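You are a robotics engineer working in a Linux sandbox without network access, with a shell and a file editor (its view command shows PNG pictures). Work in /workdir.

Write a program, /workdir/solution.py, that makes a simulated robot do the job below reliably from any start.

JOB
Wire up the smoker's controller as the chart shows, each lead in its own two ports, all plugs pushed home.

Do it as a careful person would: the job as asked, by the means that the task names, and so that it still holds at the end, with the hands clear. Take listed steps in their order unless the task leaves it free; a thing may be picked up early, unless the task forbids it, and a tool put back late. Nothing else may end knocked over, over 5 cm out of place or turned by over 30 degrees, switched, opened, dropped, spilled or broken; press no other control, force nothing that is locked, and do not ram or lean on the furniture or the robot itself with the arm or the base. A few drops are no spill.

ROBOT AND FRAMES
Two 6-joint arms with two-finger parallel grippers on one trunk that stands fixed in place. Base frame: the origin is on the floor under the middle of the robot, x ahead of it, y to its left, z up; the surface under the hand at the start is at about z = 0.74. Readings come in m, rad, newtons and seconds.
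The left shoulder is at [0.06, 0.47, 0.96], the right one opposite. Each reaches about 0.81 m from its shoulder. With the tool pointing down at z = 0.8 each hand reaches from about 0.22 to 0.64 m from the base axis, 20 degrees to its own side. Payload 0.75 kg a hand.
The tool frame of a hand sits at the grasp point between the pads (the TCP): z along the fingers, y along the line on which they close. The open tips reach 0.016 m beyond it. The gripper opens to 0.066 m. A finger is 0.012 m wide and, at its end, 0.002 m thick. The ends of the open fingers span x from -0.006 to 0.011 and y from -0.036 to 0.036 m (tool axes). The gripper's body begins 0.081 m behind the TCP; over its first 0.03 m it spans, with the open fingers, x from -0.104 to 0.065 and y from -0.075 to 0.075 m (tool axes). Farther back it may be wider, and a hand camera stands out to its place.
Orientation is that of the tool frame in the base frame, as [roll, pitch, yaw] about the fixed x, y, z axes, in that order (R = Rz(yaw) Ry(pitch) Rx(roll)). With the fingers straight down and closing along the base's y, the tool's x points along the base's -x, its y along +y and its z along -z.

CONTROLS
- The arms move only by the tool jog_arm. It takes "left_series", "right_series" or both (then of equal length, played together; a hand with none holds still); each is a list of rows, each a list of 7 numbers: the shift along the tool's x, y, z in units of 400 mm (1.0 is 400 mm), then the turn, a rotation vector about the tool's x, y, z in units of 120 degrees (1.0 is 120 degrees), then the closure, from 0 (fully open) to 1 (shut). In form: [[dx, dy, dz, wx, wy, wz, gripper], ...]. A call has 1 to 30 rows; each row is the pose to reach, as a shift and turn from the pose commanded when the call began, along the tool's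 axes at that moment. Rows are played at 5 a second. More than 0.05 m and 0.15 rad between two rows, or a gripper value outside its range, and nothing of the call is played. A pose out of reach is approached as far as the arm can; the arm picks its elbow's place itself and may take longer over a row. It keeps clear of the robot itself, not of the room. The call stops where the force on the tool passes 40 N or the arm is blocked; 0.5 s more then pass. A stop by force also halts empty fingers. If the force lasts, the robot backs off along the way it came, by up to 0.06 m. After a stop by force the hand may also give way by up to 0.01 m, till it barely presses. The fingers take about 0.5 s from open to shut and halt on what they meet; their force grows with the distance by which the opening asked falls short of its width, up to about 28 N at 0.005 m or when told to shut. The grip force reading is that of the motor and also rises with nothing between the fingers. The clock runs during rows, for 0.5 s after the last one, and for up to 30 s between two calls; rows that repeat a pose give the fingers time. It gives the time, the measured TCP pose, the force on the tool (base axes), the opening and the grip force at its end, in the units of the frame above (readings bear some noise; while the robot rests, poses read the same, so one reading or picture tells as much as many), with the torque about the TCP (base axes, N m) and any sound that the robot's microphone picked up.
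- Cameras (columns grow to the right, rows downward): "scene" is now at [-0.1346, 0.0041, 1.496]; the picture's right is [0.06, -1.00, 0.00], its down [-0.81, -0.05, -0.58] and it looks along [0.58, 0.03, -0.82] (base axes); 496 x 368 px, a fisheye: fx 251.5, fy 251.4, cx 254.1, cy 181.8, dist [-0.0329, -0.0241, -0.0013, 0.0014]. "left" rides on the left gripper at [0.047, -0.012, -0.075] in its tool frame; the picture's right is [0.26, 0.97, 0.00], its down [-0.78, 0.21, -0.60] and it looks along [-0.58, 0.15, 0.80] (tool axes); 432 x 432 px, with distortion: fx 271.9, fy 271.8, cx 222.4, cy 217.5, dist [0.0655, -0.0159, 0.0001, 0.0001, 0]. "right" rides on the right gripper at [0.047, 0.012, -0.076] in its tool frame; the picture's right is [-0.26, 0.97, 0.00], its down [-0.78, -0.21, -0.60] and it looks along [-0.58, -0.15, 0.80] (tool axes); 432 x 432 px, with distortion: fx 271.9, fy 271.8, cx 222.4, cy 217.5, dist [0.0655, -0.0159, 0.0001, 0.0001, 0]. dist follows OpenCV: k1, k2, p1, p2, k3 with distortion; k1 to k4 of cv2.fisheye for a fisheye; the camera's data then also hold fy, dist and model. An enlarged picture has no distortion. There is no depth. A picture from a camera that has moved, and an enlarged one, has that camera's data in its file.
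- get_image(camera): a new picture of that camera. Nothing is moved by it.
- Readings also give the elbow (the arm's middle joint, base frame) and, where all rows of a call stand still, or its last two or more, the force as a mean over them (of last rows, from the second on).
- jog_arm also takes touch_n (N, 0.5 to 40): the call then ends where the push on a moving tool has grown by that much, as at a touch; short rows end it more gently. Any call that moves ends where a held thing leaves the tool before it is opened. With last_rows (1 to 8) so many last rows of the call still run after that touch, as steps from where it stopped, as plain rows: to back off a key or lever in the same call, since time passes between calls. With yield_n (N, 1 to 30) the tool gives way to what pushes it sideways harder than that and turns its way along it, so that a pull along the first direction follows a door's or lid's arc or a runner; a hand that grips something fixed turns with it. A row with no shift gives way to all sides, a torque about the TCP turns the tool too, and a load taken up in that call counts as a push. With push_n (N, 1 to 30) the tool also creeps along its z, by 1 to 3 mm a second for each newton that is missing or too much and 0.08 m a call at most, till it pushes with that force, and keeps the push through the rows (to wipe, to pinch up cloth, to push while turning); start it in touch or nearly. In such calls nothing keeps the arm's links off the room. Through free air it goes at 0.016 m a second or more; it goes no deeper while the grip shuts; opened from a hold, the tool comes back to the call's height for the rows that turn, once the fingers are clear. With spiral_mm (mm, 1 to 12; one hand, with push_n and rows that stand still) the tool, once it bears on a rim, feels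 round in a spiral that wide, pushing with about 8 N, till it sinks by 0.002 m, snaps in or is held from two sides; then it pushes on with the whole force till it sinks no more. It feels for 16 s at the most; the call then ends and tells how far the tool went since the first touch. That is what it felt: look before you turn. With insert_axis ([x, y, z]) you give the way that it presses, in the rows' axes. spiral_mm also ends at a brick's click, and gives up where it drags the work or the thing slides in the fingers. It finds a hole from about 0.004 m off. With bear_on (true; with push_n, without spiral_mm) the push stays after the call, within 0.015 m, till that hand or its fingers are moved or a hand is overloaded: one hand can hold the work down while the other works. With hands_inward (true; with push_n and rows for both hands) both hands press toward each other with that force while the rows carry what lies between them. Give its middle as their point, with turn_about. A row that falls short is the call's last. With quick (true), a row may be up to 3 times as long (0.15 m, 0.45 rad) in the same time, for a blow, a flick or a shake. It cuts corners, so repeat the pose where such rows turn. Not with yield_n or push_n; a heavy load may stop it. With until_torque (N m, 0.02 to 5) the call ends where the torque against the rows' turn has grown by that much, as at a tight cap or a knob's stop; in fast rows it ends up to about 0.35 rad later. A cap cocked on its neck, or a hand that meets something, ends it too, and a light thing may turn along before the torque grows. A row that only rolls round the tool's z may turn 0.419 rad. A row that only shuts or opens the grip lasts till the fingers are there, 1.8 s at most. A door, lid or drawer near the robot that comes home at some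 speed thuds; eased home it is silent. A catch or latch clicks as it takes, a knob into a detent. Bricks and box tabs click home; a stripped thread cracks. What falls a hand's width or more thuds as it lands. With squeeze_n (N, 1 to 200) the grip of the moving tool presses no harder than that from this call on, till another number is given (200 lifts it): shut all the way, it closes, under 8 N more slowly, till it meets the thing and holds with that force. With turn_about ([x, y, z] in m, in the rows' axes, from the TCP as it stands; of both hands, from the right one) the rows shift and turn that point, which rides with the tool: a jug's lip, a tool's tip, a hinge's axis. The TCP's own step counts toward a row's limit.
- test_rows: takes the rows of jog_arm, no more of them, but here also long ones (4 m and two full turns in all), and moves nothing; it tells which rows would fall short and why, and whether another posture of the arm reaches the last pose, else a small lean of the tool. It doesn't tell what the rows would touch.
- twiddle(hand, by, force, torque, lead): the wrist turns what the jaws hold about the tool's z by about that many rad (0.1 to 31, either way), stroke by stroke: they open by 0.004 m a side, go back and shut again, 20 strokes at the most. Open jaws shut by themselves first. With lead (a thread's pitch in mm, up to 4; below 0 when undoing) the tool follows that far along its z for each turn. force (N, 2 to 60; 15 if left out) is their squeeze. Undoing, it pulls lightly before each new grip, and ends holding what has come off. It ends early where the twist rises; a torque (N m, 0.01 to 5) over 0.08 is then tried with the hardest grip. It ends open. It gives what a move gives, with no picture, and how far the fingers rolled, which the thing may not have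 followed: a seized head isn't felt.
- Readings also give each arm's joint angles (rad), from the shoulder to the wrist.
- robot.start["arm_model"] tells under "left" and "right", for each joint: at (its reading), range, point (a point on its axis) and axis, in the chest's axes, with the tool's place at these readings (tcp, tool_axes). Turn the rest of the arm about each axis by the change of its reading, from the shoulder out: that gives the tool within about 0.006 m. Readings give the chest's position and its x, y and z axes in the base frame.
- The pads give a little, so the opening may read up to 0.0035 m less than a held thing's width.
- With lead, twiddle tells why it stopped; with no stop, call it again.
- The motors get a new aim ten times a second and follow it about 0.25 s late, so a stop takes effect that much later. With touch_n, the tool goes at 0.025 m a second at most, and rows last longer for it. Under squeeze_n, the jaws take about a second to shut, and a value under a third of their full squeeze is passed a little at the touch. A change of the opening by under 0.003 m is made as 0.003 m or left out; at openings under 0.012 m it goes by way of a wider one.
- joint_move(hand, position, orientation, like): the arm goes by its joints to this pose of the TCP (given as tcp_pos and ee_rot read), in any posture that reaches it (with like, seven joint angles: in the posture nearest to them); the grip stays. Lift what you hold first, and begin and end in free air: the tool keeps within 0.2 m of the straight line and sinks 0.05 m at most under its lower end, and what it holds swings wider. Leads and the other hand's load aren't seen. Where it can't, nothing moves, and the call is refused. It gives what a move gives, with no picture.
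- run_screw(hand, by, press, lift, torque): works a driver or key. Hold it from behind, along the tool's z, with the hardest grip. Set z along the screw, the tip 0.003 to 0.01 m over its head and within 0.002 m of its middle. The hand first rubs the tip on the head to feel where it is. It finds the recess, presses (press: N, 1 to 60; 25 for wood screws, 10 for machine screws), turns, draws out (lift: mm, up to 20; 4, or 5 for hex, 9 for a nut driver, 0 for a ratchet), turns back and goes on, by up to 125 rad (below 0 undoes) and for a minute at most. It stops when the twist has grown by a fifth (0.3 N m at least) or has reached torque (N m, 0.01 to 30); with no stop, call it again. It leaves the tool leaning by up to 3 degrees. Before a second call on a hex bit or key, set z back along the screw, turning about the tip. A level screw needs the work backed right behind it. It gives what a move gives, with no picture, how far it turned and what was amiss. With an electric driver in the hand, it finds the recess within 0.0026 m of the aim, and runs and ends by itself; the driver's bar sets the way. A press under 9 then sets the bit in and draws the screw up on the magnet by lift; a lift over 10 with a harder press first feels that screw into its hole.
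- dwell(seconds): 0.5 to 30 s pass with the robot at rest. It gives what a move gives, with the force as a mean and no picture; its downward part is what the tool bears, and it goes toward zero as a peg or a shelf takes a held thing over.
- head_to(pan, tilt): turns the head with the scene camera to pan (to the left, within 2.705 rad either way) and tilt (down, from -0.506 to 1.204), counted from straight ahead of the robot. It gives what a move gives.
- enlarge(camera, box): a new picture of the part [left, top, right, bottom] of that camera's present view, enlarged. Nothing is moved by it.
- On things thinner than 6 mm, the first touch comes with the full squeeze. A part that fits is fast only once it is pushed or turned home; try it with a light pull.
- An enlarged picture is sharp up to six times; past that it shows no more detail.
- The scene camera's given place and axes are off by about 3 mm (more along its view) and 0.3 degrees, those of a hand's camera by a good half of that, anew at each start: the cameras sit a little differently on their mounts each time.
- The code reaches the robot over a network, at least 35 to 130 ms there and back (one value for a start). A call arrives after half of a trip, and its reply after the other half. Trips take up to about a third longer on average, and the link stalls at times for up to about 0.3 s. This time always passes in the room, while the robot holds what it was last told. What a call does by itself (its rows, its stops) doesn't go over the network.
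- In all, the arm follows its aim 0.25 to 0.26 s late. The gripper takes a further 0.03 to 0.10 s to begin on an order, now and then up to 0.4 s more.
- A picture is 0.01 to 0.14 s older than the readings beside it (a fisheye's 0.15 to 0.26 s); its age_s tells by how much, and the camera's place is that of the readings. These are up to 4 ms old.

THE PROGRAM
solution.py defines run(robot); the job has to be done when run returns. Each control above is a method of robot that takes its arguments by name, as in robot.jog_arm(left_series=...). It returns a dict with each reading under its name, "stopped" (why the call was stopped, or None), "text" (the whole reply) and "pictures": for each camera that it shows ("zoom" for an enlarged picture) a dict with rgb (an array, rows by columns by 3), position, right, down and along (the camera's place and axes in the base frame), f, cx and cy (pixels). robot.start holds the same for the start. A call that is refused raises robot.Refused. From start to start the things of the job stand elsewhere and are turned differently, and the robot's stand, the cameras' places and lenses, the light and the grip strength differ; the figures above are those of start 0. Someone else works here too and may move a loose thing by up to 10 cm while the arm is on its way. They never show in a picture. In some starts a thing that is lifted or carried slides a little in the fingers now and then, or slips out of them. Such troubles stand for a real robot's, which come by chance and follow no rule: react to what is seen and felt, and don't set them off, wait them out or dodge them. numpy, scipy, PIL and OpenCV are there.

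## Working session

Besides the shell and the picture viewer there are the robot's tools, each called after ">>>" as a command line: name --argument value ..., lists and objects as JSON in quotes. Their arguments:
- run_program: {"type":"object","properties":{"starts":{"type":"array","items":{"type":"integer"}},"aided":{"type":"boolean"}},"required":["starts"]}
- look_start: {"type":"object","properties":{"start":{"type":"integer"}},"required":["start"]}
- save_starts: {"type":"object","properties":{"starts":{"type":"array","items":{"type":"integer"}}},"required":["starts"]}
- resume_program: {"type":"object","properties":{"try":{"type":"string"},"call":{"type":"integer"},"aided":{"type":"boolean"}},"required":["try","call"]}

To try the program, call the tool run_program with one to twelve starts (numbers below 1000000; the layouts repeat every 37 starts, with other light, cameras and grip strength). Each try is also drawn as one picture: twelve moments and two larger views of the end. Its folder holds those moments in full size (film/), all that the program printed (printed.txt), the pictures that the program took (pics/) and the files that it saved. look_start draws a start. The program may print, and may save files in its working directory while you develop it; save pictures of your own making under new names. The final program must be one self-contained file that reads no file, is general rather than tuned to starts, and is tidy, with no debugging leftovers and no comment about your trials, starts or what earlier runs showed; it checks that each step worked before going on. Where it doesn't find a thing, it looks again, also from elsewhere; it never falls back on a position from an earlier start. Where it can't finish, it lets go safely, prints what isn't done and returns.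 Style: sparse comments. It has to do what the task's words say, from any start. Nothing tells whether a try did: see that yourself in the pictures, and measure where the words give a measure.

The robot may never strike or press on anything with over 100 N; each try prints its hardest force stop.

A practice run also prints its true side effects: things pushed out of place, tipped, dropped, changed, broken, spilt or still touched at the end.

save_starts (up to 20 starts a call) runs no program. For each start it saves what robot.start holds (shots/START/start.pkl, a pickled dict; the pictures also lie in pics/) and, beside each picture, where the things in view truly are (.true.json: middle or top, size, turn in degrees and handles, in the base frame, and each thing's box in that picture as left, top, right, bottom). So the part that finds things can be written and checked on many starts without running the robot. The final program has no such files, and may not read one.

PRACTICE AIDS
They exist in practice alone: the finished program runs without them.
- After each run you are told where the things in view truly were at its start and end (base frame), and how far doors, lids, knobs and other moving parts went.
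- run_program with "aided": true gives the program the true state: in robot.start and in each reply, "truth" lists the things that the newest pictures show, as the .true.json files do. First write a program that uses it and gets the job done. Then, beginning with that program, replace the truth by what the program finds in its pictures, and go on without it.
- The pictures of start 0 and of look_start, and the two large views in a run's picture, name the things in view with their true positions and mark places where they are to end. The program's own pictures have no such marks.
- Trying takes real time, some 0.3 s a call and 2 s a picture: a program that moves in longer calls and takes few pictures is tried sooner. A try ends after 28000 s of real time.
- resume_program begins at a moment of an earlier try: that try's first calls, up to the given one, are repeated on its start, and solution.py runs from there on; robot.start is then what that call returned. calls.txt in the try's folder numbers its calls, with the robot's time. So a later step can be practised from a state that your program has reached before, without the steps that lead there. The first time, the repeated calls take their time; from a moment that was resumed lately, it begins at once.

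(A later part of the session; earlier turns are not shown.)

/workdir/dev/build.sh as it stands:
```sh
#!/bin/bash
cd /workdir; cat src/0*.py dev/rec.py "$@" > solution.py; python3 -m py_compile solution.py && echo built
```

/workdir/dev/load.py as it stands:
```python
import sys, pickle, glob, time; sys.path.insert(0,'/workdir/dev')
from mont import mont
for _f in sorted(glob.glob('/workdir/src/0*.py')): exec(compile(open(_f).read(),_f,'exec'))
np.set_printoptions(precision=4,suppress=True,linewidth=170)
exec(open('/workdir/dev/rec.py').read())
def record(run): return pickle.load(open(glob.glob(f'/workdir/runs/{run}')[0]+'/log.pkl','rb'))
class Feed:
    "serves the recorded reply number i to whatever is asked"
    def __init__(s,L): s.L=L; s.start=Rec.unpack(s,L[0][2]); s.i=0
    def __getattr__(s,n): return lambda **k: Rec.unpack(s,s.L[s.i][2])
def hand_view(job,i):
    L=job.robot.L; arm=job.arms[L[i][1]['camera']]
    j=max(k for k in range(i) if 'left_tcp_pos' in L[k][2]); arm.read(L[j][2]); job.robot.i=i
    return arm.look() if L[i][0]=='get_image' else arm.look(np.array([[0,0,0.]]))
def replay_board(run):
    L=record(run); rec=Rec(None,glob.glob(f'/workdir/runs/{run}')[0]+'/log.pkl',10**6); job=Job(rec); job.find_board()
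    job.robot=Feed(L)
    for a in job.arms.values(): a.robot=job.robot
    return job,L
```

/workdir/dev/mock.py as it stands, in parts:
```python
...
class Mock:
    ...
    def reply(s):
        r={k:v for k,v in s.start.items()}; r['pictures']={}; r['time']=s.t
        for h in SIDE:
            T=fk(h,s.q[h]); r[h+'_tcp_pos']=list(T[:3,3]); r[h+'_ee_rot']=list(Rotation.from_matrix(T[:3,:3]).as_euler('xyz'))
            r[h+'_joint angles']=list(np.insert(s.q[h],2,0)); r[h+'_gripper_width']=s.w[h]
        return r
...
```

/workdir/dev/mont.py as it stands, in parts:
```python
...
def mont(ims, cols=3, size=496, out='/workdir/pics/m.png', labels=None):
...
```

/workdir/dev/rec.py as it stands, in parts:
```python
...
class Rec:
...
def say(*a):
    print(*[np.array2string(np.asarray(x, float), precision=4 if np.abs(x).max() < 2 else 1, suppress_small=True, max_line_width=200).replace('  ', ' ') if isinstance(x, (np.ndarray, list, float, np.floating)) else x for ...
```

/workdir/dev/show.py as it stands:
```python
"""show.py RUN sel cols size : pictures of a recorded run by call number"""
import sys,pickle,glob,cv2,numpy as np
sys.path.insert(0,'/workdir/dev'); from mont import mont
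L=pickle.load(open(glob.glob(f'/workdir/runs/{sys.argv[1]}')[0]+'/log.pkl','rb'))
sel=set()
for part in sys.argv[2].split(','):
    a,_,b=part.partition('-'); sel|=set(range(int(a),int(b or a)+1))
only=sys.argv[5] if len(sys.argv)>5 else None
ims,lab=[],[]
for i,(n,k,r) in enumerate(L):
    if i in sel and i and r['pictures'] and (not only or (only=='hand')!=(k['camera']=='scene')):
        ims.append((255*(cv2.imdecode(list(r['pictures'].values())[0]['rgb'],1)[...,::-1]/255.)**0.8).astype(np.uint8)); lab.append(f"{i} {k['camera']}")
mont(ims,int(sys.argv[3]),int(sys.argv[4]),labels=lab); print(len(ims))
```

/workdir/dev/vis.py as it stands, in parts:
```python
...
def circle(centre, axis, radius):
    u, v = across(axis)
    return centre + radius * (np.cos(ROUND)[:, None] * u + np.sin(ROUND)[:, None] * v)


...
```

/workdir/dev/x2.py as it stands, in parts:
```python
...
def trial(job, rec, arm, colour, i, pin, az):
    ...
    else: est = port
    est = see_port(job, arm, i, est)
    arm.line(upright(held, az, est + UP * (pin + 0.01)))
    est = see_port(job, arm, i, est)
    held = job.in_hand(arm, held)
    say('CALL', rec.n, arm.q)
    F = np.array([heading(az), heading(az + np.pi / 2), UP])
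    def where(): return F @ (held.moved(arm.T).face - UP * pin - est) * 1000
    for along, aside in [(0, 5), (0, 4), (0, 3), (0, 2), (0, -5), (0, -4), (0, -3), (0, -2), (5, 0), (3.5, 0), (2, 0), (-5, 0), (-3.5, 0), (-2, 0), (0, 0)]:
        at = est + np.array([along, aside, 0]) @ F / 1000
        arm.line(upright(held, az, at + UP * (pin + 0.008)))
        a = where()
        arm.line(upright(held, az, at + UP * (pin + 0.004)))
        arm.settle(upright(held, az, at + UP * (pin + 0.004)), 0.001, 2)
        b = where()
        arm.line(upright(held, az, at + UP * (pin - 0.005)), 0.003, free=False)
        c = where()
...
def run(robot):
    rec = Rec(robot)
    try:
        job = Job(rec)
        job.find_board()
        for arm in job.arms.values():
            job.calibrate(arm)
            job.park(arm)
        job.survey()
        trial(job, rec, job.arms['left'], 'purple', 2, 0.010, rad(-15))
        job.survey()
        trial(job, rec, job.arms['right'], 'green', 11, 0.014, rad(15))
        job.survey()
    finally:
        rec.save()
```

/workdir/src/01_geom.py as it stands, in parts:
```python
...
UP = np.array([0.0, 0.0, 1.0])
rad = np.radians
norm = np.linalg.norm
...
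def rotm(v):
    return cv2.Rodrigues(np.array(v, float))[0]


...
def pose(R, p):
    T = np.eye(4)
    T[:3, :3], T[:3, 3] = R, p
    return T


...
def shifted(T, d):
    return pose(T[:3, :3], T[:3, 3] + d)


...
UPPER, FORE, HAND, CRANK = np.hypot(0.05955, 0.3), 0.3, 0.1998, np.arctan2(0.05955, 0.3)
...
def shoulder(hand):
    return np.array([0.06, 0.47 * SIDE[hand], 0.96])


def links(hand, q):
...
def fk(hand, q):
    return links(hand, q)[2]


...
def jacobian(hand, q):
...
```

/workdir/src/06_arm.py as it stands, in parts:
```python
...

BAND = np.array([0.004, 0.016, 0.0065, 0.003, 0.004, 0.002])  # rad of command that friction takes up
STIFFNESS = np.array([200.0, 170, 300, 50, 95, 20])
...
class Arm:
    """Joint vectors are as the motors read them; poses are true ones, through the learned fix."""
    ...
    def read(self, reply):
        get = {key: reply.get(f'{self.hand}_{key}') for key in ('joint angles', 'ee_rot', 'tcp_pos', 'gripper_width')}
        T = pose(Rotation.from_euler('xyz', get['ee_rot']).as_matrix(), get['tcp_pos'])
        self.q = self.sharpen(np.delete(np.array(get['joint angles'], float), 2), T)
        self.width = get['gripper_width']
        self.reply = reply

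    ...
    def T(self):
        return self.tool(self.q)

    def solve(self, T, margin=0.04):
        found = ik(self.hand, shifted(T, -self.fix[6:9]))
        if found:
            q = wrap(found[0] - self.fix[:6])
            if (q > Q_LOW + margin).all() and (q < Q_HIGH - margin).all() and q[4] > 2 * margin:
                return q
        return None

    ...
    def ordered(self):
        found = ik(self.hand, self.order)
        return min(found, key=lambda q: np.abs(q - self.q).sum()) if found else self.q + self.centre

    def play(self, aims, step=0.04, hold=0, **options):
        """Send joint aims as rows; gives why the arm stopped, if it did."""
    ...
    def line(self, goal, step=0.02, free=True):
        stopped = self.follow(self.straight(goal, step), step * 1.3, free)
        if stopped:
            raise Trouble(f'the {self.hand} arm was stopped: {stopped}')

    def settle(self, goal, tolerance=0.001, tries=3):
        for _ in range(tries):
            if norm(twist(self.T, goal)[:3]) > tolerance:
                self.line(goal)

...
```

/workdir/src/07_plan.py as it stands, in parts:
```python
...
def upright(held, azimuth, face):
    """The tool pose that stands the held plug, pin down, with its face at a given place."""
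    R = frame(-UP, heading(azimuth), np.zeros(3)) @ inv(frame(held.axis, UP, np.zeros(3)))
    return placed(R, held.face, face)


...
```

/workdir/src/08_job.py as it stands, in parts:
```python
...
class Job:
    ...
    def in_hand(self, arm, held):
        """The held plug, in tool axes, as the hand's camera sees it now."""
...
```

View /workdir/pics/m.png

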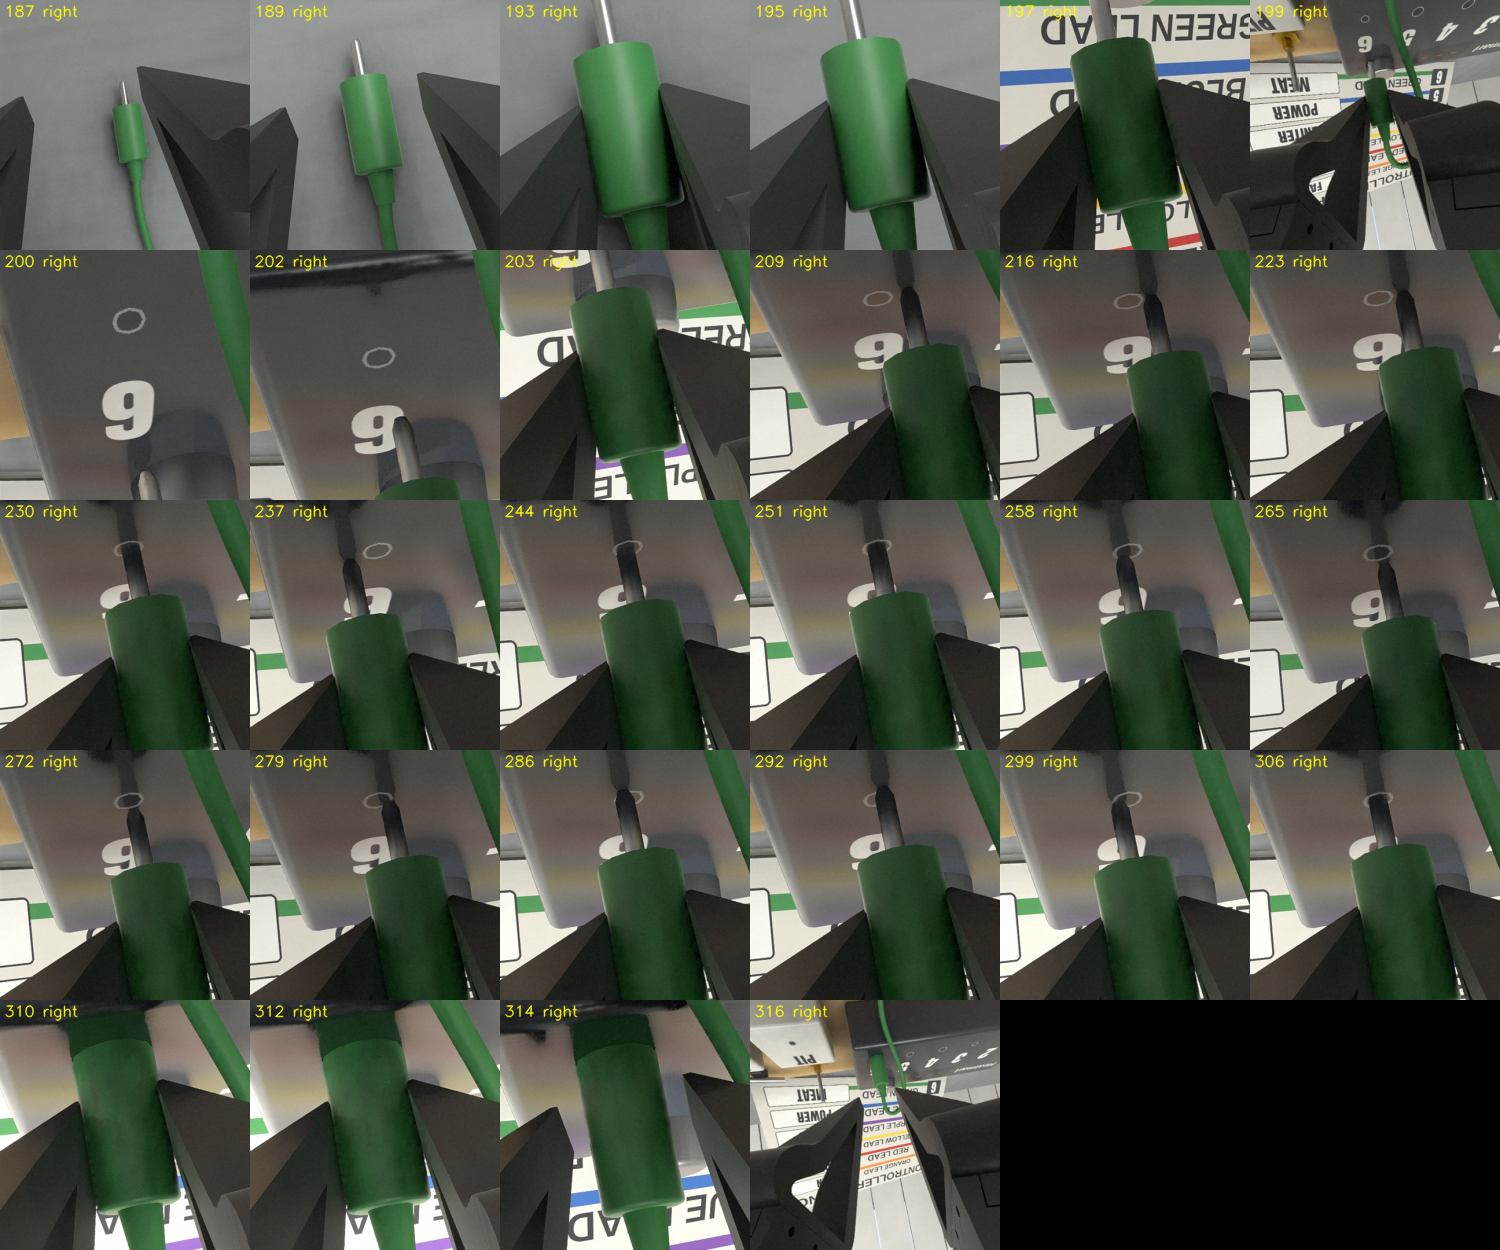

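```bash
cd /workdir && cat > dev/plot.py <<'E'
import cv2,numpy as np
def scatter(x,y,title='',c=None,w=420,h=230,xl=None,yl=None):
    im=np.full((h,w,3),255,np.uint8); x=np.array(x,float); y=np.array(y,float)
    xl=xl or (x.min()-1,x.max()+1); yl=yl or (y.min()-1,y.max()+1)
    X=lambda v:int(35+(v-xl[0])/(xl[1]-xl[0])*(w-45)); Y=lambda v:int(h-18-(v-yl[0])/(yl[1]-yl[0])*(h-36))
    def ticks(l):
        s=10**np.floor(np.log10((l[1]-l[0])/3)); s*=[m for m in (1,2,5,10) if (l[1]-l[0])/(s*m)<9][0]; return np.arange(np.ceil(l[0]/s)*s,l[1],s)
    for t in ticks(xl): cv2.line(im,(X(t),15),(X(t),h-18),(220,220,220) if abs(t)>1e-9 else (120,120,120)); cv2.putText(im,f'{t:g}',(X(t)-8,h-4),0,.35,(0,0,0),1,cv2.LINE_AA)
    for t in ticks(yl): cv2.line(im,(35,Y(t)),(w-10,Y(t)),(220,220,220) if abs(t)>1e-9 else (120,120,120)); cv2.putText(im,f'{t:.3g}',(2,Y(t)+4),0,.35,(0,0,0),1,cv2.LINE_AA)
    for k,(a,b) in enumerate(zip(x,y)): cv2.circle(im,(X(a),Y(b)),2,[(200,0,0),(0,0,220),(0,150,0),(0,150,220)][int(c[k]) if c is not None else 0],-1,cv2.LINE_AA)
    cv2.putText(im,title,(40,12),0,.4,(0,0,0),1,cv2.LINE_AA); return im
def sheet(ims,cols): cv2.imwrite('/workdir/pics/m.png',np.vstack([np.hstack(ims[i:i+cols]) for i in range(0,len(ims),cols)]))
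E
cat > dev/t.py <<'E'
exec(open('/workdir/dev/load.py').read())
from plot import *
L=record('013_start0'); F=Feed(L); ims=[]
for c,(hand,lo,hi) in enumerate((('left',72,171),('right',201,307))):
    arm=Arm(F,hand); D=[]
    for i,(n,k,r) in enumerate(L):
        if n=='jog_arm' and hand+'_series' in k:
            row=np.array(k[hand+'_series'][-1]); arm.order=arm.order@pose(rotm(row[3:6]*rad(120)),row[:3]*0.4)
            q0=arm.q; arm.read(r)
            if lo<=i<hi: D.append(np.r_[i,arm.ordered()-arm.q,arm.q-q0,L[i+1][0]=='enlarge'])
    D=np.array(D)
    ims+=[scatter(D[:,7+j]*1000,D[:,1+j]*1000,f'{hand} slack {j} vs move',D[:,-1],xl=(-30,30)) for j in range(6)]
sheet(ims,3)
E
python3 dev/t.py
```

```text
(no output)
```

View /workdir/pics/m.png

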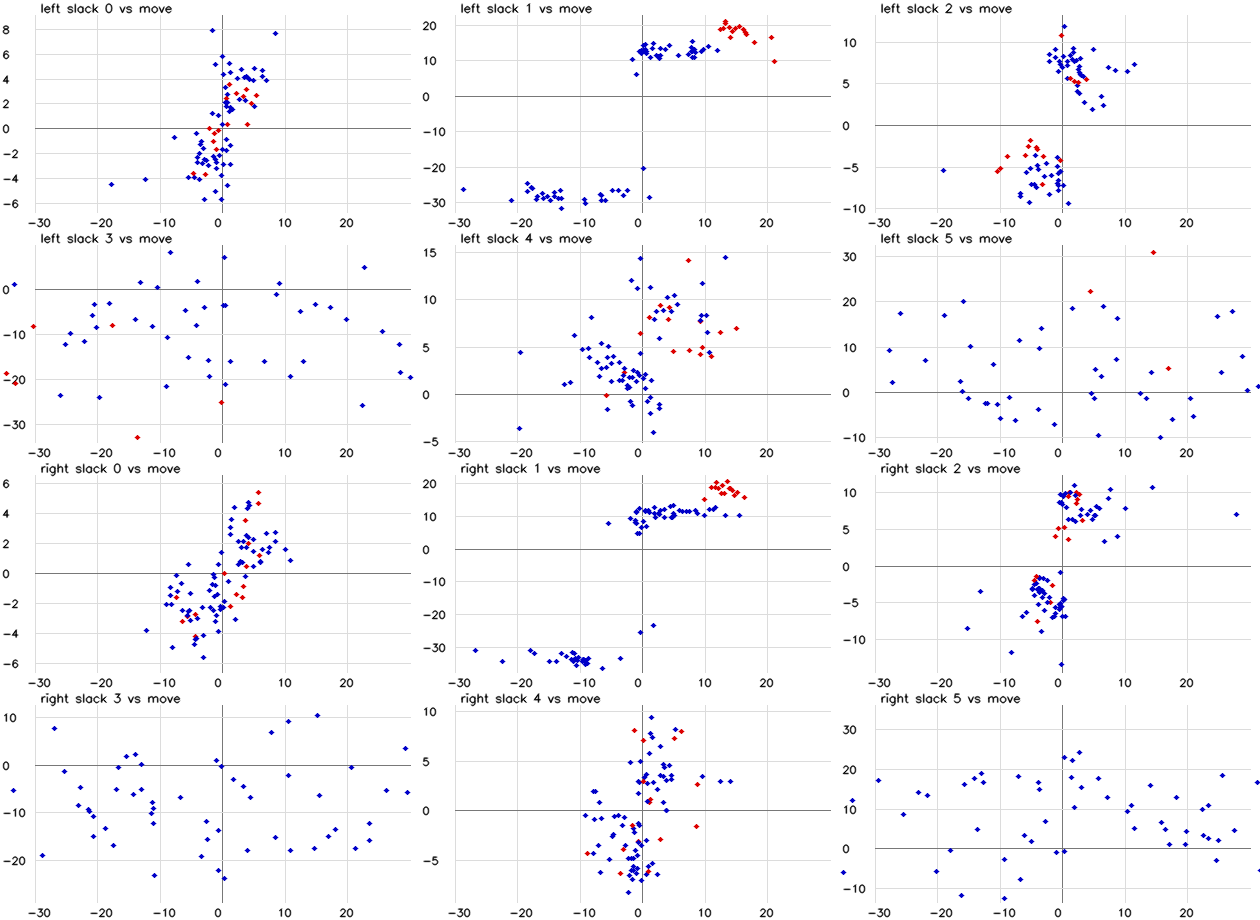

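```bash
cd /workdir && python3 - <<'E'
s=open('dev/x2.py').read()
s=s.replace("""    for along, aside in [(0, 5)""","""    if colour == 'green':
        for along, aside, push in [(0, 3.5, 5), (3.5, 0, 5), (-3, -2, 8), (0, 0, 5), (1, -3, 16)]:
            at = est + np.array([along, aside, 0]) @ F / 1000
            arm.line(upright(held, az, at + UP * (pin + 0.008)))
            arm.line(upright(held, az, at + UP * (pin + 0.002)))
            arm.settle(upright(held, az, at + UP * (pin + 0.002)), 0.001, 2)
            b = where(); slack = arm.ordered() - arm.q; t0 = arm.reply['time']
            st = arm.play([], hold=3, push_n=push, spiral_mm=6, insert_axis=[float(v) for v in arm.T[:3, :3].T @ -UP])
            say(rec.n, along, aside, push, b, where(), arm.heard, st, arm.reply['time'] - t0, arm.reply['right_force'])
            print(arm.reply['text'][:700])
            held = job.in_hand(arm, held); say(where())
            arm.play([], hold=3); say('still', where(), arm.reply['right_force'])
            arm.order = fk(arm.hand, arm.q + arm.centre)
            if push < 16:
                for k in range(3):
                    arm.line(shifted(arm.T, UP * 0.008)); say('up', where(), (arm.ordered() - arm.q) * 1000)
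                held = job.in_hand(arm, held)
        for k in range(10):
            q = arm.ordered(); arm.play([q + jacobian(arm.hand, arm.q).T @ np.r_[UP * 3, 0, 0, 0] / STIFFNESS], 0.01, 2)
            say('pull', k, where(), arm.reply['right_force'], arm.heard)
            if where()[2] > 0: break
        job.in_hand(arm, held)
        return
    for along, aside in [(0, 5)""")
s=s.replace("rec = Rec(robot)","rec = Rec(robot, '/workdir/runs/013_start0/log.pkl', 201)")
open('dev/x3.py','w').write(s)
E
dev/build.sh dev/x3.py; sed -n 198,206p runs/013_start0/calls.txt | cut -c1-150
```

```text
built
198 209.2 s jog_arm
199 209.2 s get_image
200 209.3 s enlarge
201 210.1 s jog_arm
202 210.1 s enlarge
203 210.2 s enlarge
204 211.2 s jog_arm
205 212.0 s jog_arm
206 212.8 s jog_arm
```

>>> resume_program --try "013_start0" --call 201

```text
start 0: the program ran to its end; ended at 331 s after 58 calls; force stops 0; side effects: wc green lead b is still touched; wc green lead is still touched; picture: runs/014_start0/film.png
truly, at the start (base frame, m): red lead middle [0.466, 0.259, 0.748]; red plug middle [0.433, 0.097, 0.747], turned 165.0 degrees; orange lead middle [0.439, -0.231, 0.743]; orange plug middle [0.442, -0.065, 0.747], turned 9.0 degrees; orange plug middle [0.435, -0.396, 0.747], turned 2.0 degrees; purple lead middle [0.316, 0.189, 0.743]; purple plug middle [0.335, 0.354, 0.747], turned 3.0 degrees; purple plug middle [0.296, 0.025, 0.747], turned -4.0 degrees; yellow lead middle [0.413, 0.101, 0.743]; yellow plug middle [0.432, 0.268, 0.747], turned 3.0 degrees; yellow plug middle [0.395, -0.066, 0.747], turned -3.0 degrees; green lead middle [0.316, -0.326, 0.745]; green plug middle [0.294, -0.158, 0.747], turned 5.0 degrees; green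 plug middle [0.33, -0.495, 0.747], turned -177.0 degrees; blue lead middle [0.321, -0.226, 0.75]; blue plug middle [0.327, -0.059, 0.747], turned -4.0 degrees
truly, at the end (base frame, m): red lead middle [0.466, 0.259, 0.748]; red plug middle [0.433, 0.097, 0.747], turned 165.0 degrees; orange lead middle [0.441, -0.231, 0.743]; orange plug middle [0.436, -0.396, 0.748], turned 166.0 degrees; purple lead middle [0.438, 0.055, 0.811]; purple plug middle [0.503, 0.12, 0.797], turned -10.0 degrees; purple plug middle [0.308, 0.032, 0.749], turned 87.0 degrees; yellow lead middle [0.413, 0.101, 0.743]; yellow plug middle [0.432, 0.268, 0.747], turned 3.0 degrees; yellow plug middle [0.395, -0.066, 0.748], turned -2.0 degrees; green lead middle [0.447, -0.106, 0.787]; green plug middle [0.302, -0.1, 0.748], turned -82.0 degrees; green plug middle [0.518, -0.126, 0.824], turned -161.0 degrees; blue lead middle [0.371, -0.064, 0.746]; blue plug middle [0.242, 0.038, 0.748], turned 39.0 degrees; wiring chart middle [0.78, -0.143, 0.873], turned -107.0 degrees
 [-0.005  0.0002 0.006 ] [0.5148 0.0515 0.8558]
239 0 0 5 [-1.0069 0.7226 -1.1482] [ 1.1 1.3 -8.4]  stopped in row 3 (right hand): it sank and bears again, or is held from two sides; the commanded pose is now the measured one 9.6 [-3.5 -1.7 2.2]
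time: 302.4
left_tcp_pos: [0.2922, 0.5379, 1.0381]
left_ee_rot: [-3.119, -0.009, 3.105]
left_force: [-0.6, -0.3, 0.5]
left_mean force: [-0.32, -0.25, 0.05]
left_ft_torque: [-0.01, -0.01, -0.03]
left_gripper_width: 0.0237
left_gripper_force: 0.1
left_joint angles: [-0.3, -0.374, 0.0, 2.023, 0.017, 1.51, -0.339]
left_elbow: [0.008, 0.4541, 1.2609]
right_tcp_pos: [0.5178, -0.1462, 0.8194]
right_ee_rot: [-3.074, 0.52, -2.76]
right_force: [-3.5, -1.7, 2.2]
right_mean force: [-0.92, -1.51, 7.87]
right_ft_torque: [0.1, -0.14, 0.07]
right_gripper_width: 0.0134
right_gripper_force: 27.7
right_joint angles: [0.693, 0.63, 0.0, 1.562, -0.454, 0.513, 0.675]
right_elbow: [0.2332, -0.3258, 1.167]
right joi
in hand 0.6 [-0.006  0.0005 0.0054] [0.6361 0.017 0.7714]
[-0.4 1. -7.4]
still [-0.5 1. -7.3] [-2.8 -1.1 -0.1]
up [-1.  0.8 -7.1] [ -0.4 -31.6 -6.2 13.7 11.7 -13.7]
up [-1.6 0.7 2.2] [ -1.7 -28.5 -6.5 13.5  5.8 -11.8]
up [-2.1 0.3 9.9] [ -0.9 -27.8 -10.4 13.5 11.  -9.8]
in hand 0.6375 [-0.0055 0.0004 0.005 ] [0.6119 0.0163 0.7908]
250 1 -3 16 [ 1.6 -2.2 1.9] [ 3.5 1.1 -7.9]  stopped in row 3 (right hand): it sank and bears again, or is held from two sides; the commanded pose is now the measured one 16.1 [-2.3 -3.  1.3]
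time: 325.6
left_tcp_pos: [0.2923, 0.5379, 1.038]
left_ee_rot: [-3.119, -0.009, 3.105]
left_force: [0.1, 0.9, -0.1]
left_mean force: [-0.18, -0.12, 0.07]
left_ft_torque: [-0.01, -0.04, 0.01]
left_gripper_width: 0.0237
left_gripper_force: 0.1
left_joint angles: [-0.3, -0.374, 0.0, 2.023, 0.017, 1.51, -0.339]
left_elbow: [0.008, 0.4541, 1.2609]
right_tcp_pos: [0.5257, -0.1511, 0.8188]
right_ee_rot: [-3.126, 0.686, -2.852]
right_force: [-2.3, -3.0, 1.3]
right_mean force: [-2.73, 0.84, 12.67]
right_ft_torque: [0.17, -0.14, 0.11]
right_gripper_width: 0.0137
right_gripper_force: 27.9
right_joint angles: [0.693, 0.613, 0.0, 1.677, -0.913, 0.339, 1.204]
right_elbow: [0.2297, -0.3281, 1.171]
right jo
in hand 0.4437 [-0.0036 0.0004 -0.0031] [0.2828 0.0395 0.9584]
[ 1.7426 1.1998 -1.8359]
still [ 1.7702 1.3022 -1.6281] [-0.5 -1.6 0.6]
pull 0 [ 1.7625 1.1196 -1.3874] [-2.3 -2.7 -2.4] 
pull 1 [ 2.3 1.5 -1. ] [-2.1 -1.6 -5.5] 
pull 2 [3.2 2.1 1.4] [ 0.4 -0.8 -8. ] 
in hand 0.6562 [-0.0036 0.0003 0.0006] [0.0725 0.0023 0.9974]
```

```bash
cd /workdir && grep -v '^left_\|^right_\|^right joi\|^right jo\|^time' runs/014_start0/printed.txt | tail -42 | cut -c1-260; python3 dev/show.py 014_start0 203-270 5 280 hand
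```

```text
in hand 0.6813 [0.0026 0.0002 0.0112] [0.7708 0.0023 0.6371]
CALL 203 [ 0.7382 0.5599 1.7535 -1.4497 0.4117 1.7771]
206 0 3.5 5 [-0.3 3.8 1.6] [-2.2 0.2 -8.1]  stopped in row 3 (right hand): it sank and bears again, or is held from two sides; the commanded pose is now the measured one 11.5 [-0.1 -1.  1.1]
in hand 0.525 [0.002 0.0002 0.0122] [0.7353 0.0111 0.6777]
[-0.3 0.3 -8.1]
still [-0.3 0.4 -8.1] [-0.4 -0.3 1.8]
up [-1.4 -0. -8.2] [ -0.4 -32.2  1.9 10.5 -5. -11.5]
up [-3.3 -0.4 -8. ] [ -1.8 -46.7  1.8 15.4 -6.7 -20.2]
up [-5.1 -0.2 -7.3] [ -1.5 -59.1  3.5  7.4 -0.1 -13.6]
in hand 0.5563 [0.0023 0.0005 0.012 ] [0.6357 0.0328 0.7712]
217 3.5 0 5 [ 4.2 -0.5 2.8] [-0.5 -4.5 -2.5]  None 17.5 [-7.4 -9.5 12.5]
in hand 0.5625 [-0.0003 0.0004 0.0109] [0.6278 0.012 0.7783]
[ 0.9 -4.6 -0. ]
still [ 0.9 -4.4 -0.2] [-7.8 -7.5 12.3]
up [ 0.4 -4.5 -0.2] [ 0.4 -33.1 -4.7 12.4  5.8 -13.9]
up [-2.2 -4.4 -0.5] [ -3.2 -47.2 -6.6 22.1  3.8 -29.1]
up [-5.5 -3.4 -0.2] [ -4.1 -58.1 -9.6  3.7  9.2 -13.6]
in hand 0.5375 [-0.0004 0.0004 0.0108] [ 0.6072 -0.0003 0.7946]
228 -3 -2 8 [-2. -3.1 1.8] [-0.3 -0.8 -7.4]  None 18.5 [ 9.1 13.7 10.4]
in hand 0.5563 [-0.005  0.0002 0.006 ] [0.5636 0.0493 0.8246]
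[ 0.7782 -0.6081 -0.6271]
still [ 0.4736 -0.523 -0.7472] [ 6.3 11.9 12. ]
up [-1.1 -2.5 -1. ] [ -3.3 -65.8 -16.4  5.1  8.2 -20. ]
up [-4. -6.5 -1.1] [ 0.4 -75.8 -21.5 -3.9  3.8 -9.9]
up [ -6.2 -10.  -1.1] [ 2.7 -87.7 -24.3  1.8  0.1 -19.8]
in hand 0.625 [-0.005  0.0002 0.006 ] [0.5148 0.0515 0.8558]
239 0 0 5 [-1.0069 0.7226 -1.1482] [ 1.1 1.3 -8.4]  stopped in row 3 (right hand): it sank and bears again, or is held from two sides; the commanded pose is now the measured one 9.6 [-3.5 -1.7 2.2]
in hand 0.6 [-0.006  0.0005 0.0054] [0.6361 0.017 0.7714]
[-0.4 1. -7.4]
still [-0.5 1. -7.3] [-2.8 -1.1 -0.1]
up [-1.  0.8 -7.1] [ -0.4 -31.6 -6.2 13.7 11.7 -13.7]
up [-1.6 0.7 2.2] [ -1.7 -28.5 -6.5 13.5  5.8 -11.8]
up [-2.1 0.3 9.9] [ -0.9 -27.8 -10.4 13.5 11.  -9.8]
in hand 0.6375 [-0.0055 0.0004 0.005 ] [0.6119 0.0163 0.7908]
250 1 -3 16 [ 1.6 -2.2 1.9] [ 3.5 1.1 -7.9]  stopped in row 3 (right hand): it sank and bears again, or is held from two sides; the commanded pose is now the measured one 16.1 [-2.3 -3.  1.3]
in hand 0.4437 [-0.0036 0.0004 -0.0031] [0.2828 0.0395 0.9584]
[ 1.7426 1.1998 -1.8359]
still [ 1.7702 1.3022 -1.6281] [-0.5 -1.6 0.6]
pull 0 [ 1.7625 1.1196 -1.3874] [-2.3 -2.7 -2.4] 
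pull 1 [ 2.3 1.5 -1. ] [-2.1 -1.6 -5.5] 
pull 2 [3.2 2.1 1.4] [ 0.4 -0.8 -8. ] 
in hand 0.6562 [-0.0036 0.0003 0.0006] [0.0725 0.0023 0.9974]
11
```

View /workdir/pics/m.png

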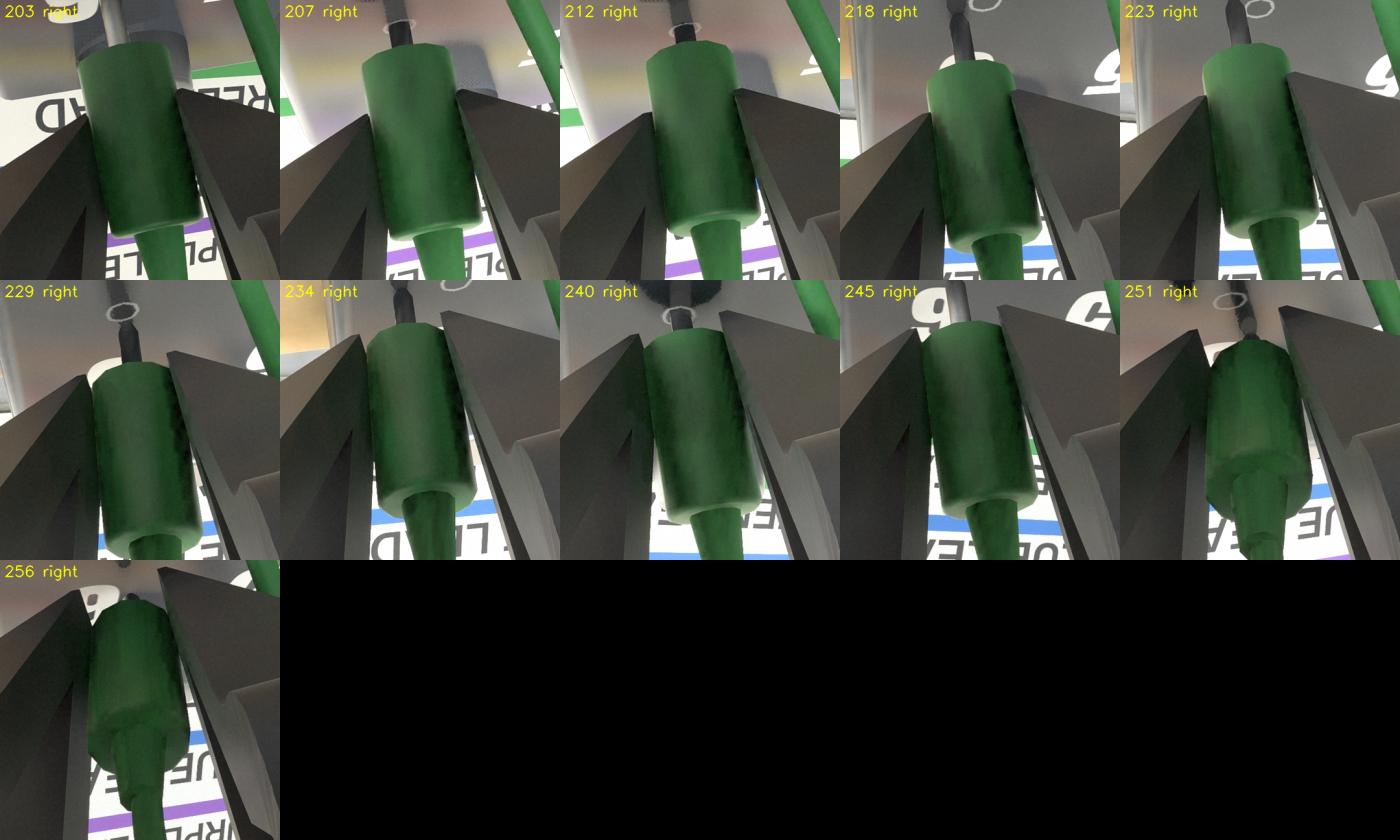

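```bash
cd /workdir && python3 - <<'E'
s=open('dev/x2.py').read()
s=s.replace("""    for along, aside in [(0, 5)""","""    if colour == 'green':
        rng = np.random.default_rng(0)
        arm.band = BAND * [0.8, 1.3, 1, 1, 1, 1]; P = np.array([np.diag([1, 0.3]) for _ in range(6)])
        def go(goal, hold, quick=False):
            q = arm.solve(goal); q0 = arm.q
            lead = np.clip((arm.ordered() - arm.q - arm.centre) / arm.band, -1, 1)
            lead = np.where(np.abs(q - q0) > 0.0004, np.sign(q - q0), lead)
            arm.play([q + arm.centre + arm.band * lead], 0.04, hold)
            slack, moved = arm.ordered() - arm.q, arm.q - q0
            way = np.where(np.abs(moved) > 0.001, np.sign(moved), np.sign(lead))
            miss = slack - arm.centre - arm.band * way
            for j in np.flatnonzero((np.abs(moved) > 0.001) | (miss * way > 0)):
                P[j] += np.diag([0.03, 0.01]); H = np.array([1, way[j]])
                K = P[j] @ H / (H @ P[j] @ H + 0.3); P[j] -= np.outer(K, H @ P[j])
                arm.centre[j] += K[0] * miss[j]; arm.band[j] = max(arm.band[j] + K[1] * miss[j], 0.0005)
        for hold in (0, 2, 5):
            E = []
            for k in range(16):
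                at = est + np.r_[rng.uniform(-1.5, 1.5, 2), 14 + 4 * (k % 2)] @ F / 1000
                go(upright(held, az, at + UP * pin), hold)
                E.append(where() - F @ (at - est) * 1000)
                say(hold, E[-1], np.round((arm.ordered() - arm.q) * 1000, 1))
            say('HOLD', hold, np.sqrt(np.mean(np.square(E[3:]), 0)), arm.centre * 1000, arm.band * 1000)
        go(upright(held, az, est + UP * (pin + 0.024)), 0)
        for k in range(5):
            say('creep', where(), np.round((arm.ordered() - arm.q) * 1000, 1)); arm.play([], hold=1)
        return
    for along, aside in [(0, 5)""")
s=s.replace("rec = Rec(robot)","rec = Rec(robot, '/workdir/runs/013_start0/log.pkl', 201)")
open('dev/x3.py','w').write(s)
E
dev/build.sh dev/x3.py
```

```text
built
```

>>> resume_program --try "013_start0" --call 201

```text
start 0: the program ran to its end; ended at 287 s after 59 calls; force stops 0; side effects: wc green lead b is still touched; picture: runs/015_start0/film.png
truly, at the start (base frame, m): red lead middle [0.466, 0.259, 0.748]; red plug middle [0.433, 0.097, 0.747], turned 165.0 degrees; orange lead middle [0.439, -0.231, 0.743]; orange plug middle [0.442, -0.065, 0.747], turned 9.0 degrees; orange plug middle [0.435, -0.396, 0.747], turned 2.0 degrees; purple lead middle [0.316, 0.189, 0.743]; purple plug middle [0.335, 0.354, 0.747], turned 3.0 degrees; purple plug middle [0.296, 0.025, 0.747], turned -4.0 degrees; yellow lead middle [0.413, 0.101, 0.743]; yellow plug middle [0.432, 0.268, 0.747], turned 3.0 degrees; yellow plug middle [0.395, -0.066, 0.747], turned -3.0 degrees; green lead middle [0.316, -0.326, 0.745]; green plug middle [0.294, -0.158, 0.747], turned 5.0 degrees; green plug middle [0.33, -0.495, 0.747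], turned -177.0 degrees; blue lead middle [0.321, -0.226, 0.75]; blue plug middle [0.327, -0.059, 0.747], turned -4.0 degrees
truly, at the end (base frame, m): red lead middle [0.466, 0.259, 0.748]; orange lead middle [0.441, -0.231, 0.743]; orange plug middle [0.437, -0.396, 0.748], turned -1.0 degrees; purple lead middle [0.438, 0.055, 0.811]; yellow lead middle [0.413, 0.101, 0.743]; yellow plug middle [0.432, 0.268, 0.747], turned 3.0 degrees; green lead middle [0.451, -0.108, 0.801]; green plug middle [0.515, -0.129, 0.848], turned -170.0 degrees; blue lead middle [0.376, -0.067, 0.75]; wiring chart middle [0.78, -0.143, 0.873], turned -107.0 degrees
1 -0.1746 1.881 ] [-2.3 9.6 7.9 -4.8 -0.3 3.3]
0 [-0.8588 -0.3232 -1.6684] [ 2.3 -18.3 -8.4 -7.1  7.2  6. ]
0 [ 0.1 -0.3 2.2] [-4.5 11.6 6.6 -4.9 0.8 1.3]
0 [-0.7 -1.3 -3.8] [ -2.3 -23.2 -6.5 -15.8 -1.9 18.9]
HOLD 0 [1.3 0.7 5.2] [-0.5 -5.4 0.2 -8.4 1.3 8.1] [ 2.7 14.1 7.2 0.5 3.1 0.5]
2 [-0.1375 0.5426 0.5968] [ 1.8 -17.9  7.9 -14.9  6.3 15.5]
2 [-0.7 -0.8 -3.8] [ -1.6 -25.1 -7.1 -10.9  0.8 11.6]
2 [1.2 1.4 3. ] [ 2.1 11.9 -4.5 -9.1 8.7 9.2]
2 [ 0.0832 -0.8287 -1.6052] [ -3.2 -24.7 -3.6 -6.1  1.2  5.7]
2 [-0.2493 -1.4852 0.7507] [ -1.  12.8  4.9 -10.6 -1.5 10.8]
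2 [-1.3 -0.2 -4.2] [ 2. -16.9 -6.4 -12.7 -0.  11.8]
2 [0. 0.8 2.5] [ 0.5 4.3 -7.4 -6.5 3.5 8.8]
2 [-0.6 -0.3 -4. ] [ -1.5 -14.  6.7 -7.1  1.9  5.9]
2 [ 0.0533 -0.2591 0.2947] [ 3.8  2.3  7.2 -20.1  9.5 23.1]
2 [-1.  0.1 -2.7] [ -5.4 -14.5 -6.3 -9.4 -0.8  7.4]
2 [ 0.2557 -0.6486 1.9852] [-3.2 4.9 4.5 -7.1 -3.5 5.4]
2 [-0.9 -0.3 -4.5] [ 1.9 -18.4  3.1  8.1 -1.4 -11.8]
2 [-1.1603 0.3686 1.0882] [ 0.  6.1 -9.3 -12.6  2.3 11.2]
2 [-0.7 -0.5 -4.3] [ -4.6 -21.8  5.9 -5.7 -5.3  6.5]
2 [0.8027 0.0258 1.8123] [ -3.8  4.6 -5.6 -14.4 -4.5 15.9]
2 [-0.9 -0.4 -4.2] [ 1.3 -23.5  8. -23.5  3.1 22.2]
HOLD 2 [0.8 0.6 3. ] [ -1.3 -8.2 -0.1 -13.3 -0.3 13.2] [ 2.6 10.9 6.5 0.9 3.1 1.8]
5 [-0.3465 0.6682 1.5408] [ -0.4  6.1  5.7 -19.1  1.5 15.7]
5 [-0.2826 -0.0456 -1.9982] [ -0.8 -22.8 -4.8 -19.5  0.8 16.7]
5 [-0.0601 -0.5184 0.6002] [ -3.3  5.6  4.1 -10.8 -3.8  6.8]
5 [ 0.1547 -0.4538 -0.8119] [ 2.5 -21.5 -6.1 -13.1  4.6 15.7]
5 [1. 0.5 3.4] [2.3 9.9 4. 0. 5.4 1.8]
5 [-1.3 -1.9 -3.4] [ -1.5 -23.5  3.1 -29.9  3.4 28.8]
5 [1.5 1.1 4.1] [ 0.  10.3 -2.5 -15.9 -0.5 17.1]
5 [ 0.1673 -0.0678 -1.6528] [ -3.1 -25.5  9.1 -28.4 -5.7 24.5]
5 [1.1 0.6 2.1] [ 1.3 9.2 7.4 -9.1 -4. 10.1]
5 [-0.8 0.1 -3.6] [ 0.6 -28.8  6.9 -16.8  2.6 15.6]
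5 [ 1.2894 -0.3488 1.5984] [-1.7 8.4 8.3 -9.  1.6 12.4]
5 [-0.8 -1. -3.1] [ 2. -29.4  0.6 -23.3  1.3 24.4]
5 [ 1.449 -0.1885 1.6131] [ 3.5 -25.7 10.7 -18.8  2.8 17.7]
5 [-1.7 -0.2 -2.2] [ 1.3 -27.2 -4.4 -11.9  3.6 11.1]
5 [0.0387 0.4069 1.0167] [ 1.  9.  8.3 -19.7  2.2 17. ]
5 [-1.5362 -0.1481 -1.7461] [ -3.7 -26.9 -7.7 -0.6 -1.9  2.4]
HOLD 5 [1.1 0.7 2.5] [ -0.8 -9.3  1.8 -13.1  0.6 12.8] [ 2.2 17.3 5.6 3.7 2.2 3. ]
creep [-1.6 -0.4 20.3] [ -3.9 -31.  2.6  1.9 -1.8 -0.6]
creep [-2.6 -0.9 19.6] [ -3.9 -30.2  1.8 -14.2 -1.8 14. ]
creep [-2.4 -0.9 19.9] [ -4.2 -30.  2.4 -15.3 -3.2 13.8]
creep [-2.1 -0.9 20.3] [ -3.8 -29.7  3.1 -15.6 -2.9 14.6]
creep [-2.1 -0.7 20.5] [ -3.4 -29.1  2.8 -15.4 -1.1 14.8]
```

```bash
cd /workdir && cat > dev/t.py <<'E'
exec(open('/workdir/dev/load.py').read())
from plot import *
ims=[]
for run in ('013_start0','012_start11','012_start7'):
  L=record(run); F=Feed(L); D=[]
  for c,hand in enumerate(('left','right')):
    arm=Arm(F,hand)
    for i,(n,k,r) in enumerate(L):
        if n=='jog_arm' and hand+'_series' in k:
            rows=[arm.order@pose(rotm(np.array(row[3:6])*rad(120)),np.array(row[:3])*0.4) for row in k[hand+'_series']]
            o=arm.ordered(); arm.order=rows[max(len(rows)-3,0)]; o1=arm.ordered() if len(rows)>2 else o; arm.order=rows[-1]
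            q0=arm.q; arm.read(r)
            el,w,T=links(hand,arm.q); sh=shoulder(hand)
            reach=(norm((el-sh)[:2])*np.sign(arm.q[1]+CRANK)+norm((w-sh)[:2])+norm((T[:3,3]-sh)[:2]))/3
            if not(74<i<175 or 203<i<311): D.append(np.r_[reach,arm.ordered()-arm.q,arm.q-q0,arm.ordered()-o1,c])
  D=np.array(D)
  for j in (0,1,2):
    m=(np.abs(D[:,7+j])>0.01)&(D[:,7+j]*D[:,13+j]>0)
    ims+=[scatter(D[m,0]*100,D[m,1+j]*1000,f'{run} slack {j} vs reach',(D[m,7+j]>0)+2*D[m,-1])]
sheet(ims,3)
E
python3 dev/t.py
```

```text
(no output)
```

View /workdir/pics/m.png

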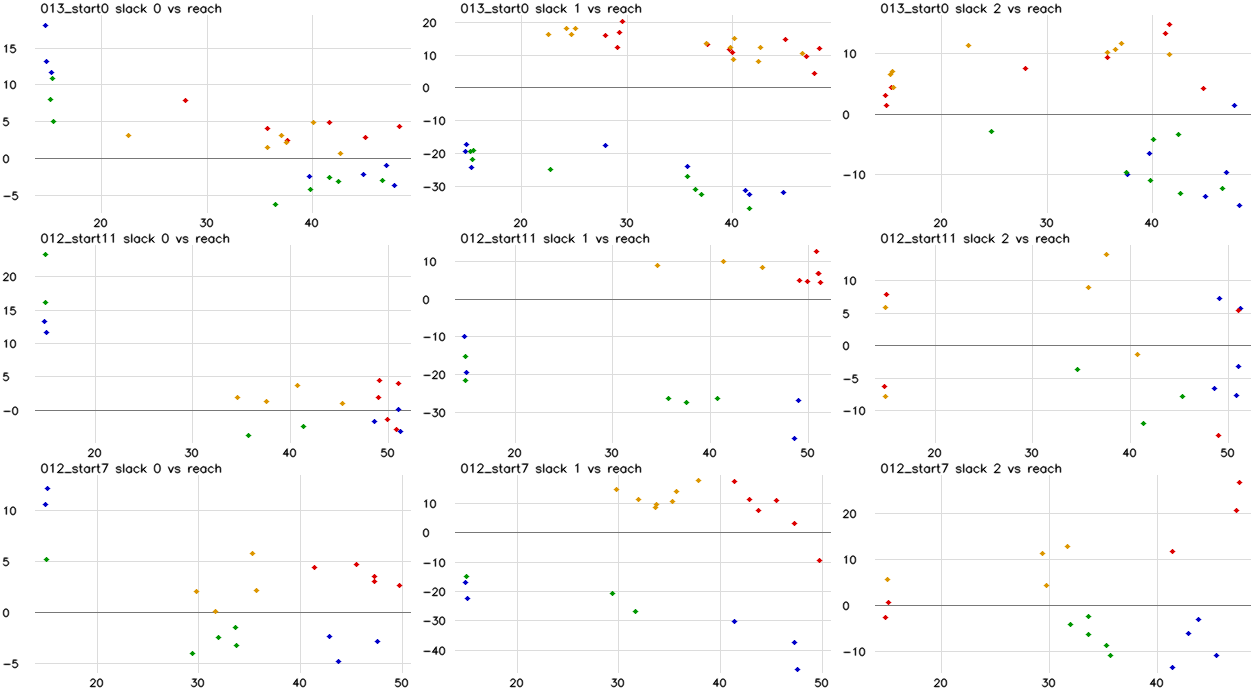

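```bash
cd /workdir && sed -i 's/^BAND = np.array(\[0.004, 0.016, 0.0065, 0.003, 0.004, 0.002\])/BAND = np.array([0.003, 0.02, 0.007, 0.002, 0.003, 0.002])/' src/06_arm.py && cat > dev/t.py <<'E'
exec(open('/workdir/dev/load.py').read())
ims=[]
for s in range(12):
    L=record(f'011_start{s}')
    if s==0: print([(e.get('tag'),e.get('camera'),list(e.keys())) for e in L][:3], [e.get('tag') for e in L])
    for e in L:
        if e.get('tag')=='chart':
            ims.append(e['rgb'][...,::-1] if e['rgb'].ndim==3 else cv2.imdecode(e['rgb'],1)); 
print(len(ims), ims[0].shape)
mont(ims,4,380,labels=list(range(len(ims))))
E
python3 dev/t.py; cat dev/e6.py
```

```text
[('', None, ['tag', 'cam', 'box', 'pic', 'r', 'truth']), ('board', None, ['tag', 'cam', 'box', 'pic', 'r', 'truth']), ('board', None, ['tag', 'cam', 'box', 'pic', 'r', 'truth'])] ['', 'board', 'board', 'board', 'chart', 'table', 'table']

def go(b, robot):
    b.take(robot.head_to(pan=0.0, tilt=0.85))
    home = {h: frame([0, 0, -1], [-1, 0, 0], [0.30, 0.52 * SIDE[h], 1.02]) for h in SIDE}
    b.play({h: b.line(b.T(h), home[h]) for h in SIDE})
    b.scene = sc = b.pic('scene')
    for y in (0.27, 0.0, -0.27):
        b.zoom_at('scene', [0.52, y, 0.79], 48, 'board')
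    b.zoom_at('scene', [0.76, 0, 0.87], 75, 'chart')
    for y in (0.3, -0.3):
        b.zoom_at('scene', [0.38, y, 0.75], 90, 'table')Traceback (most recent call last):
  File "/workdir/dev/t.py", line 8, in <module>
    ims.append(e['rgb'][...,::-1] if e['rgb'].ndim==3 else cv2.imdecode(e['rgb'],1));
                                     ~^^^^^^^
KeyError: 'rgb'
```

```bash
cd /workdir && cat > dev/t.py <<'E'
exec(open('/workdir/dev/load.py').read())
ims=[]
for s in range(12):
    L=record(f'011_start{s}')
    e=L[4]; ims.append(e['pic']['rgb'][...,::-1].copy())
print(len(ims), ims[0].shape, e['box'], e['pic']['f'])
mont(ims,4,380,labels=list(range(len(ims))))
E
python3 dev/t.py
```

```text
12 (496, 496, 3) [np.float64(178.7467539998321), np.float64(48.29515448485279), np.float64(328.7467539998321), np.float64(198.2951544848528)] 711.1
```

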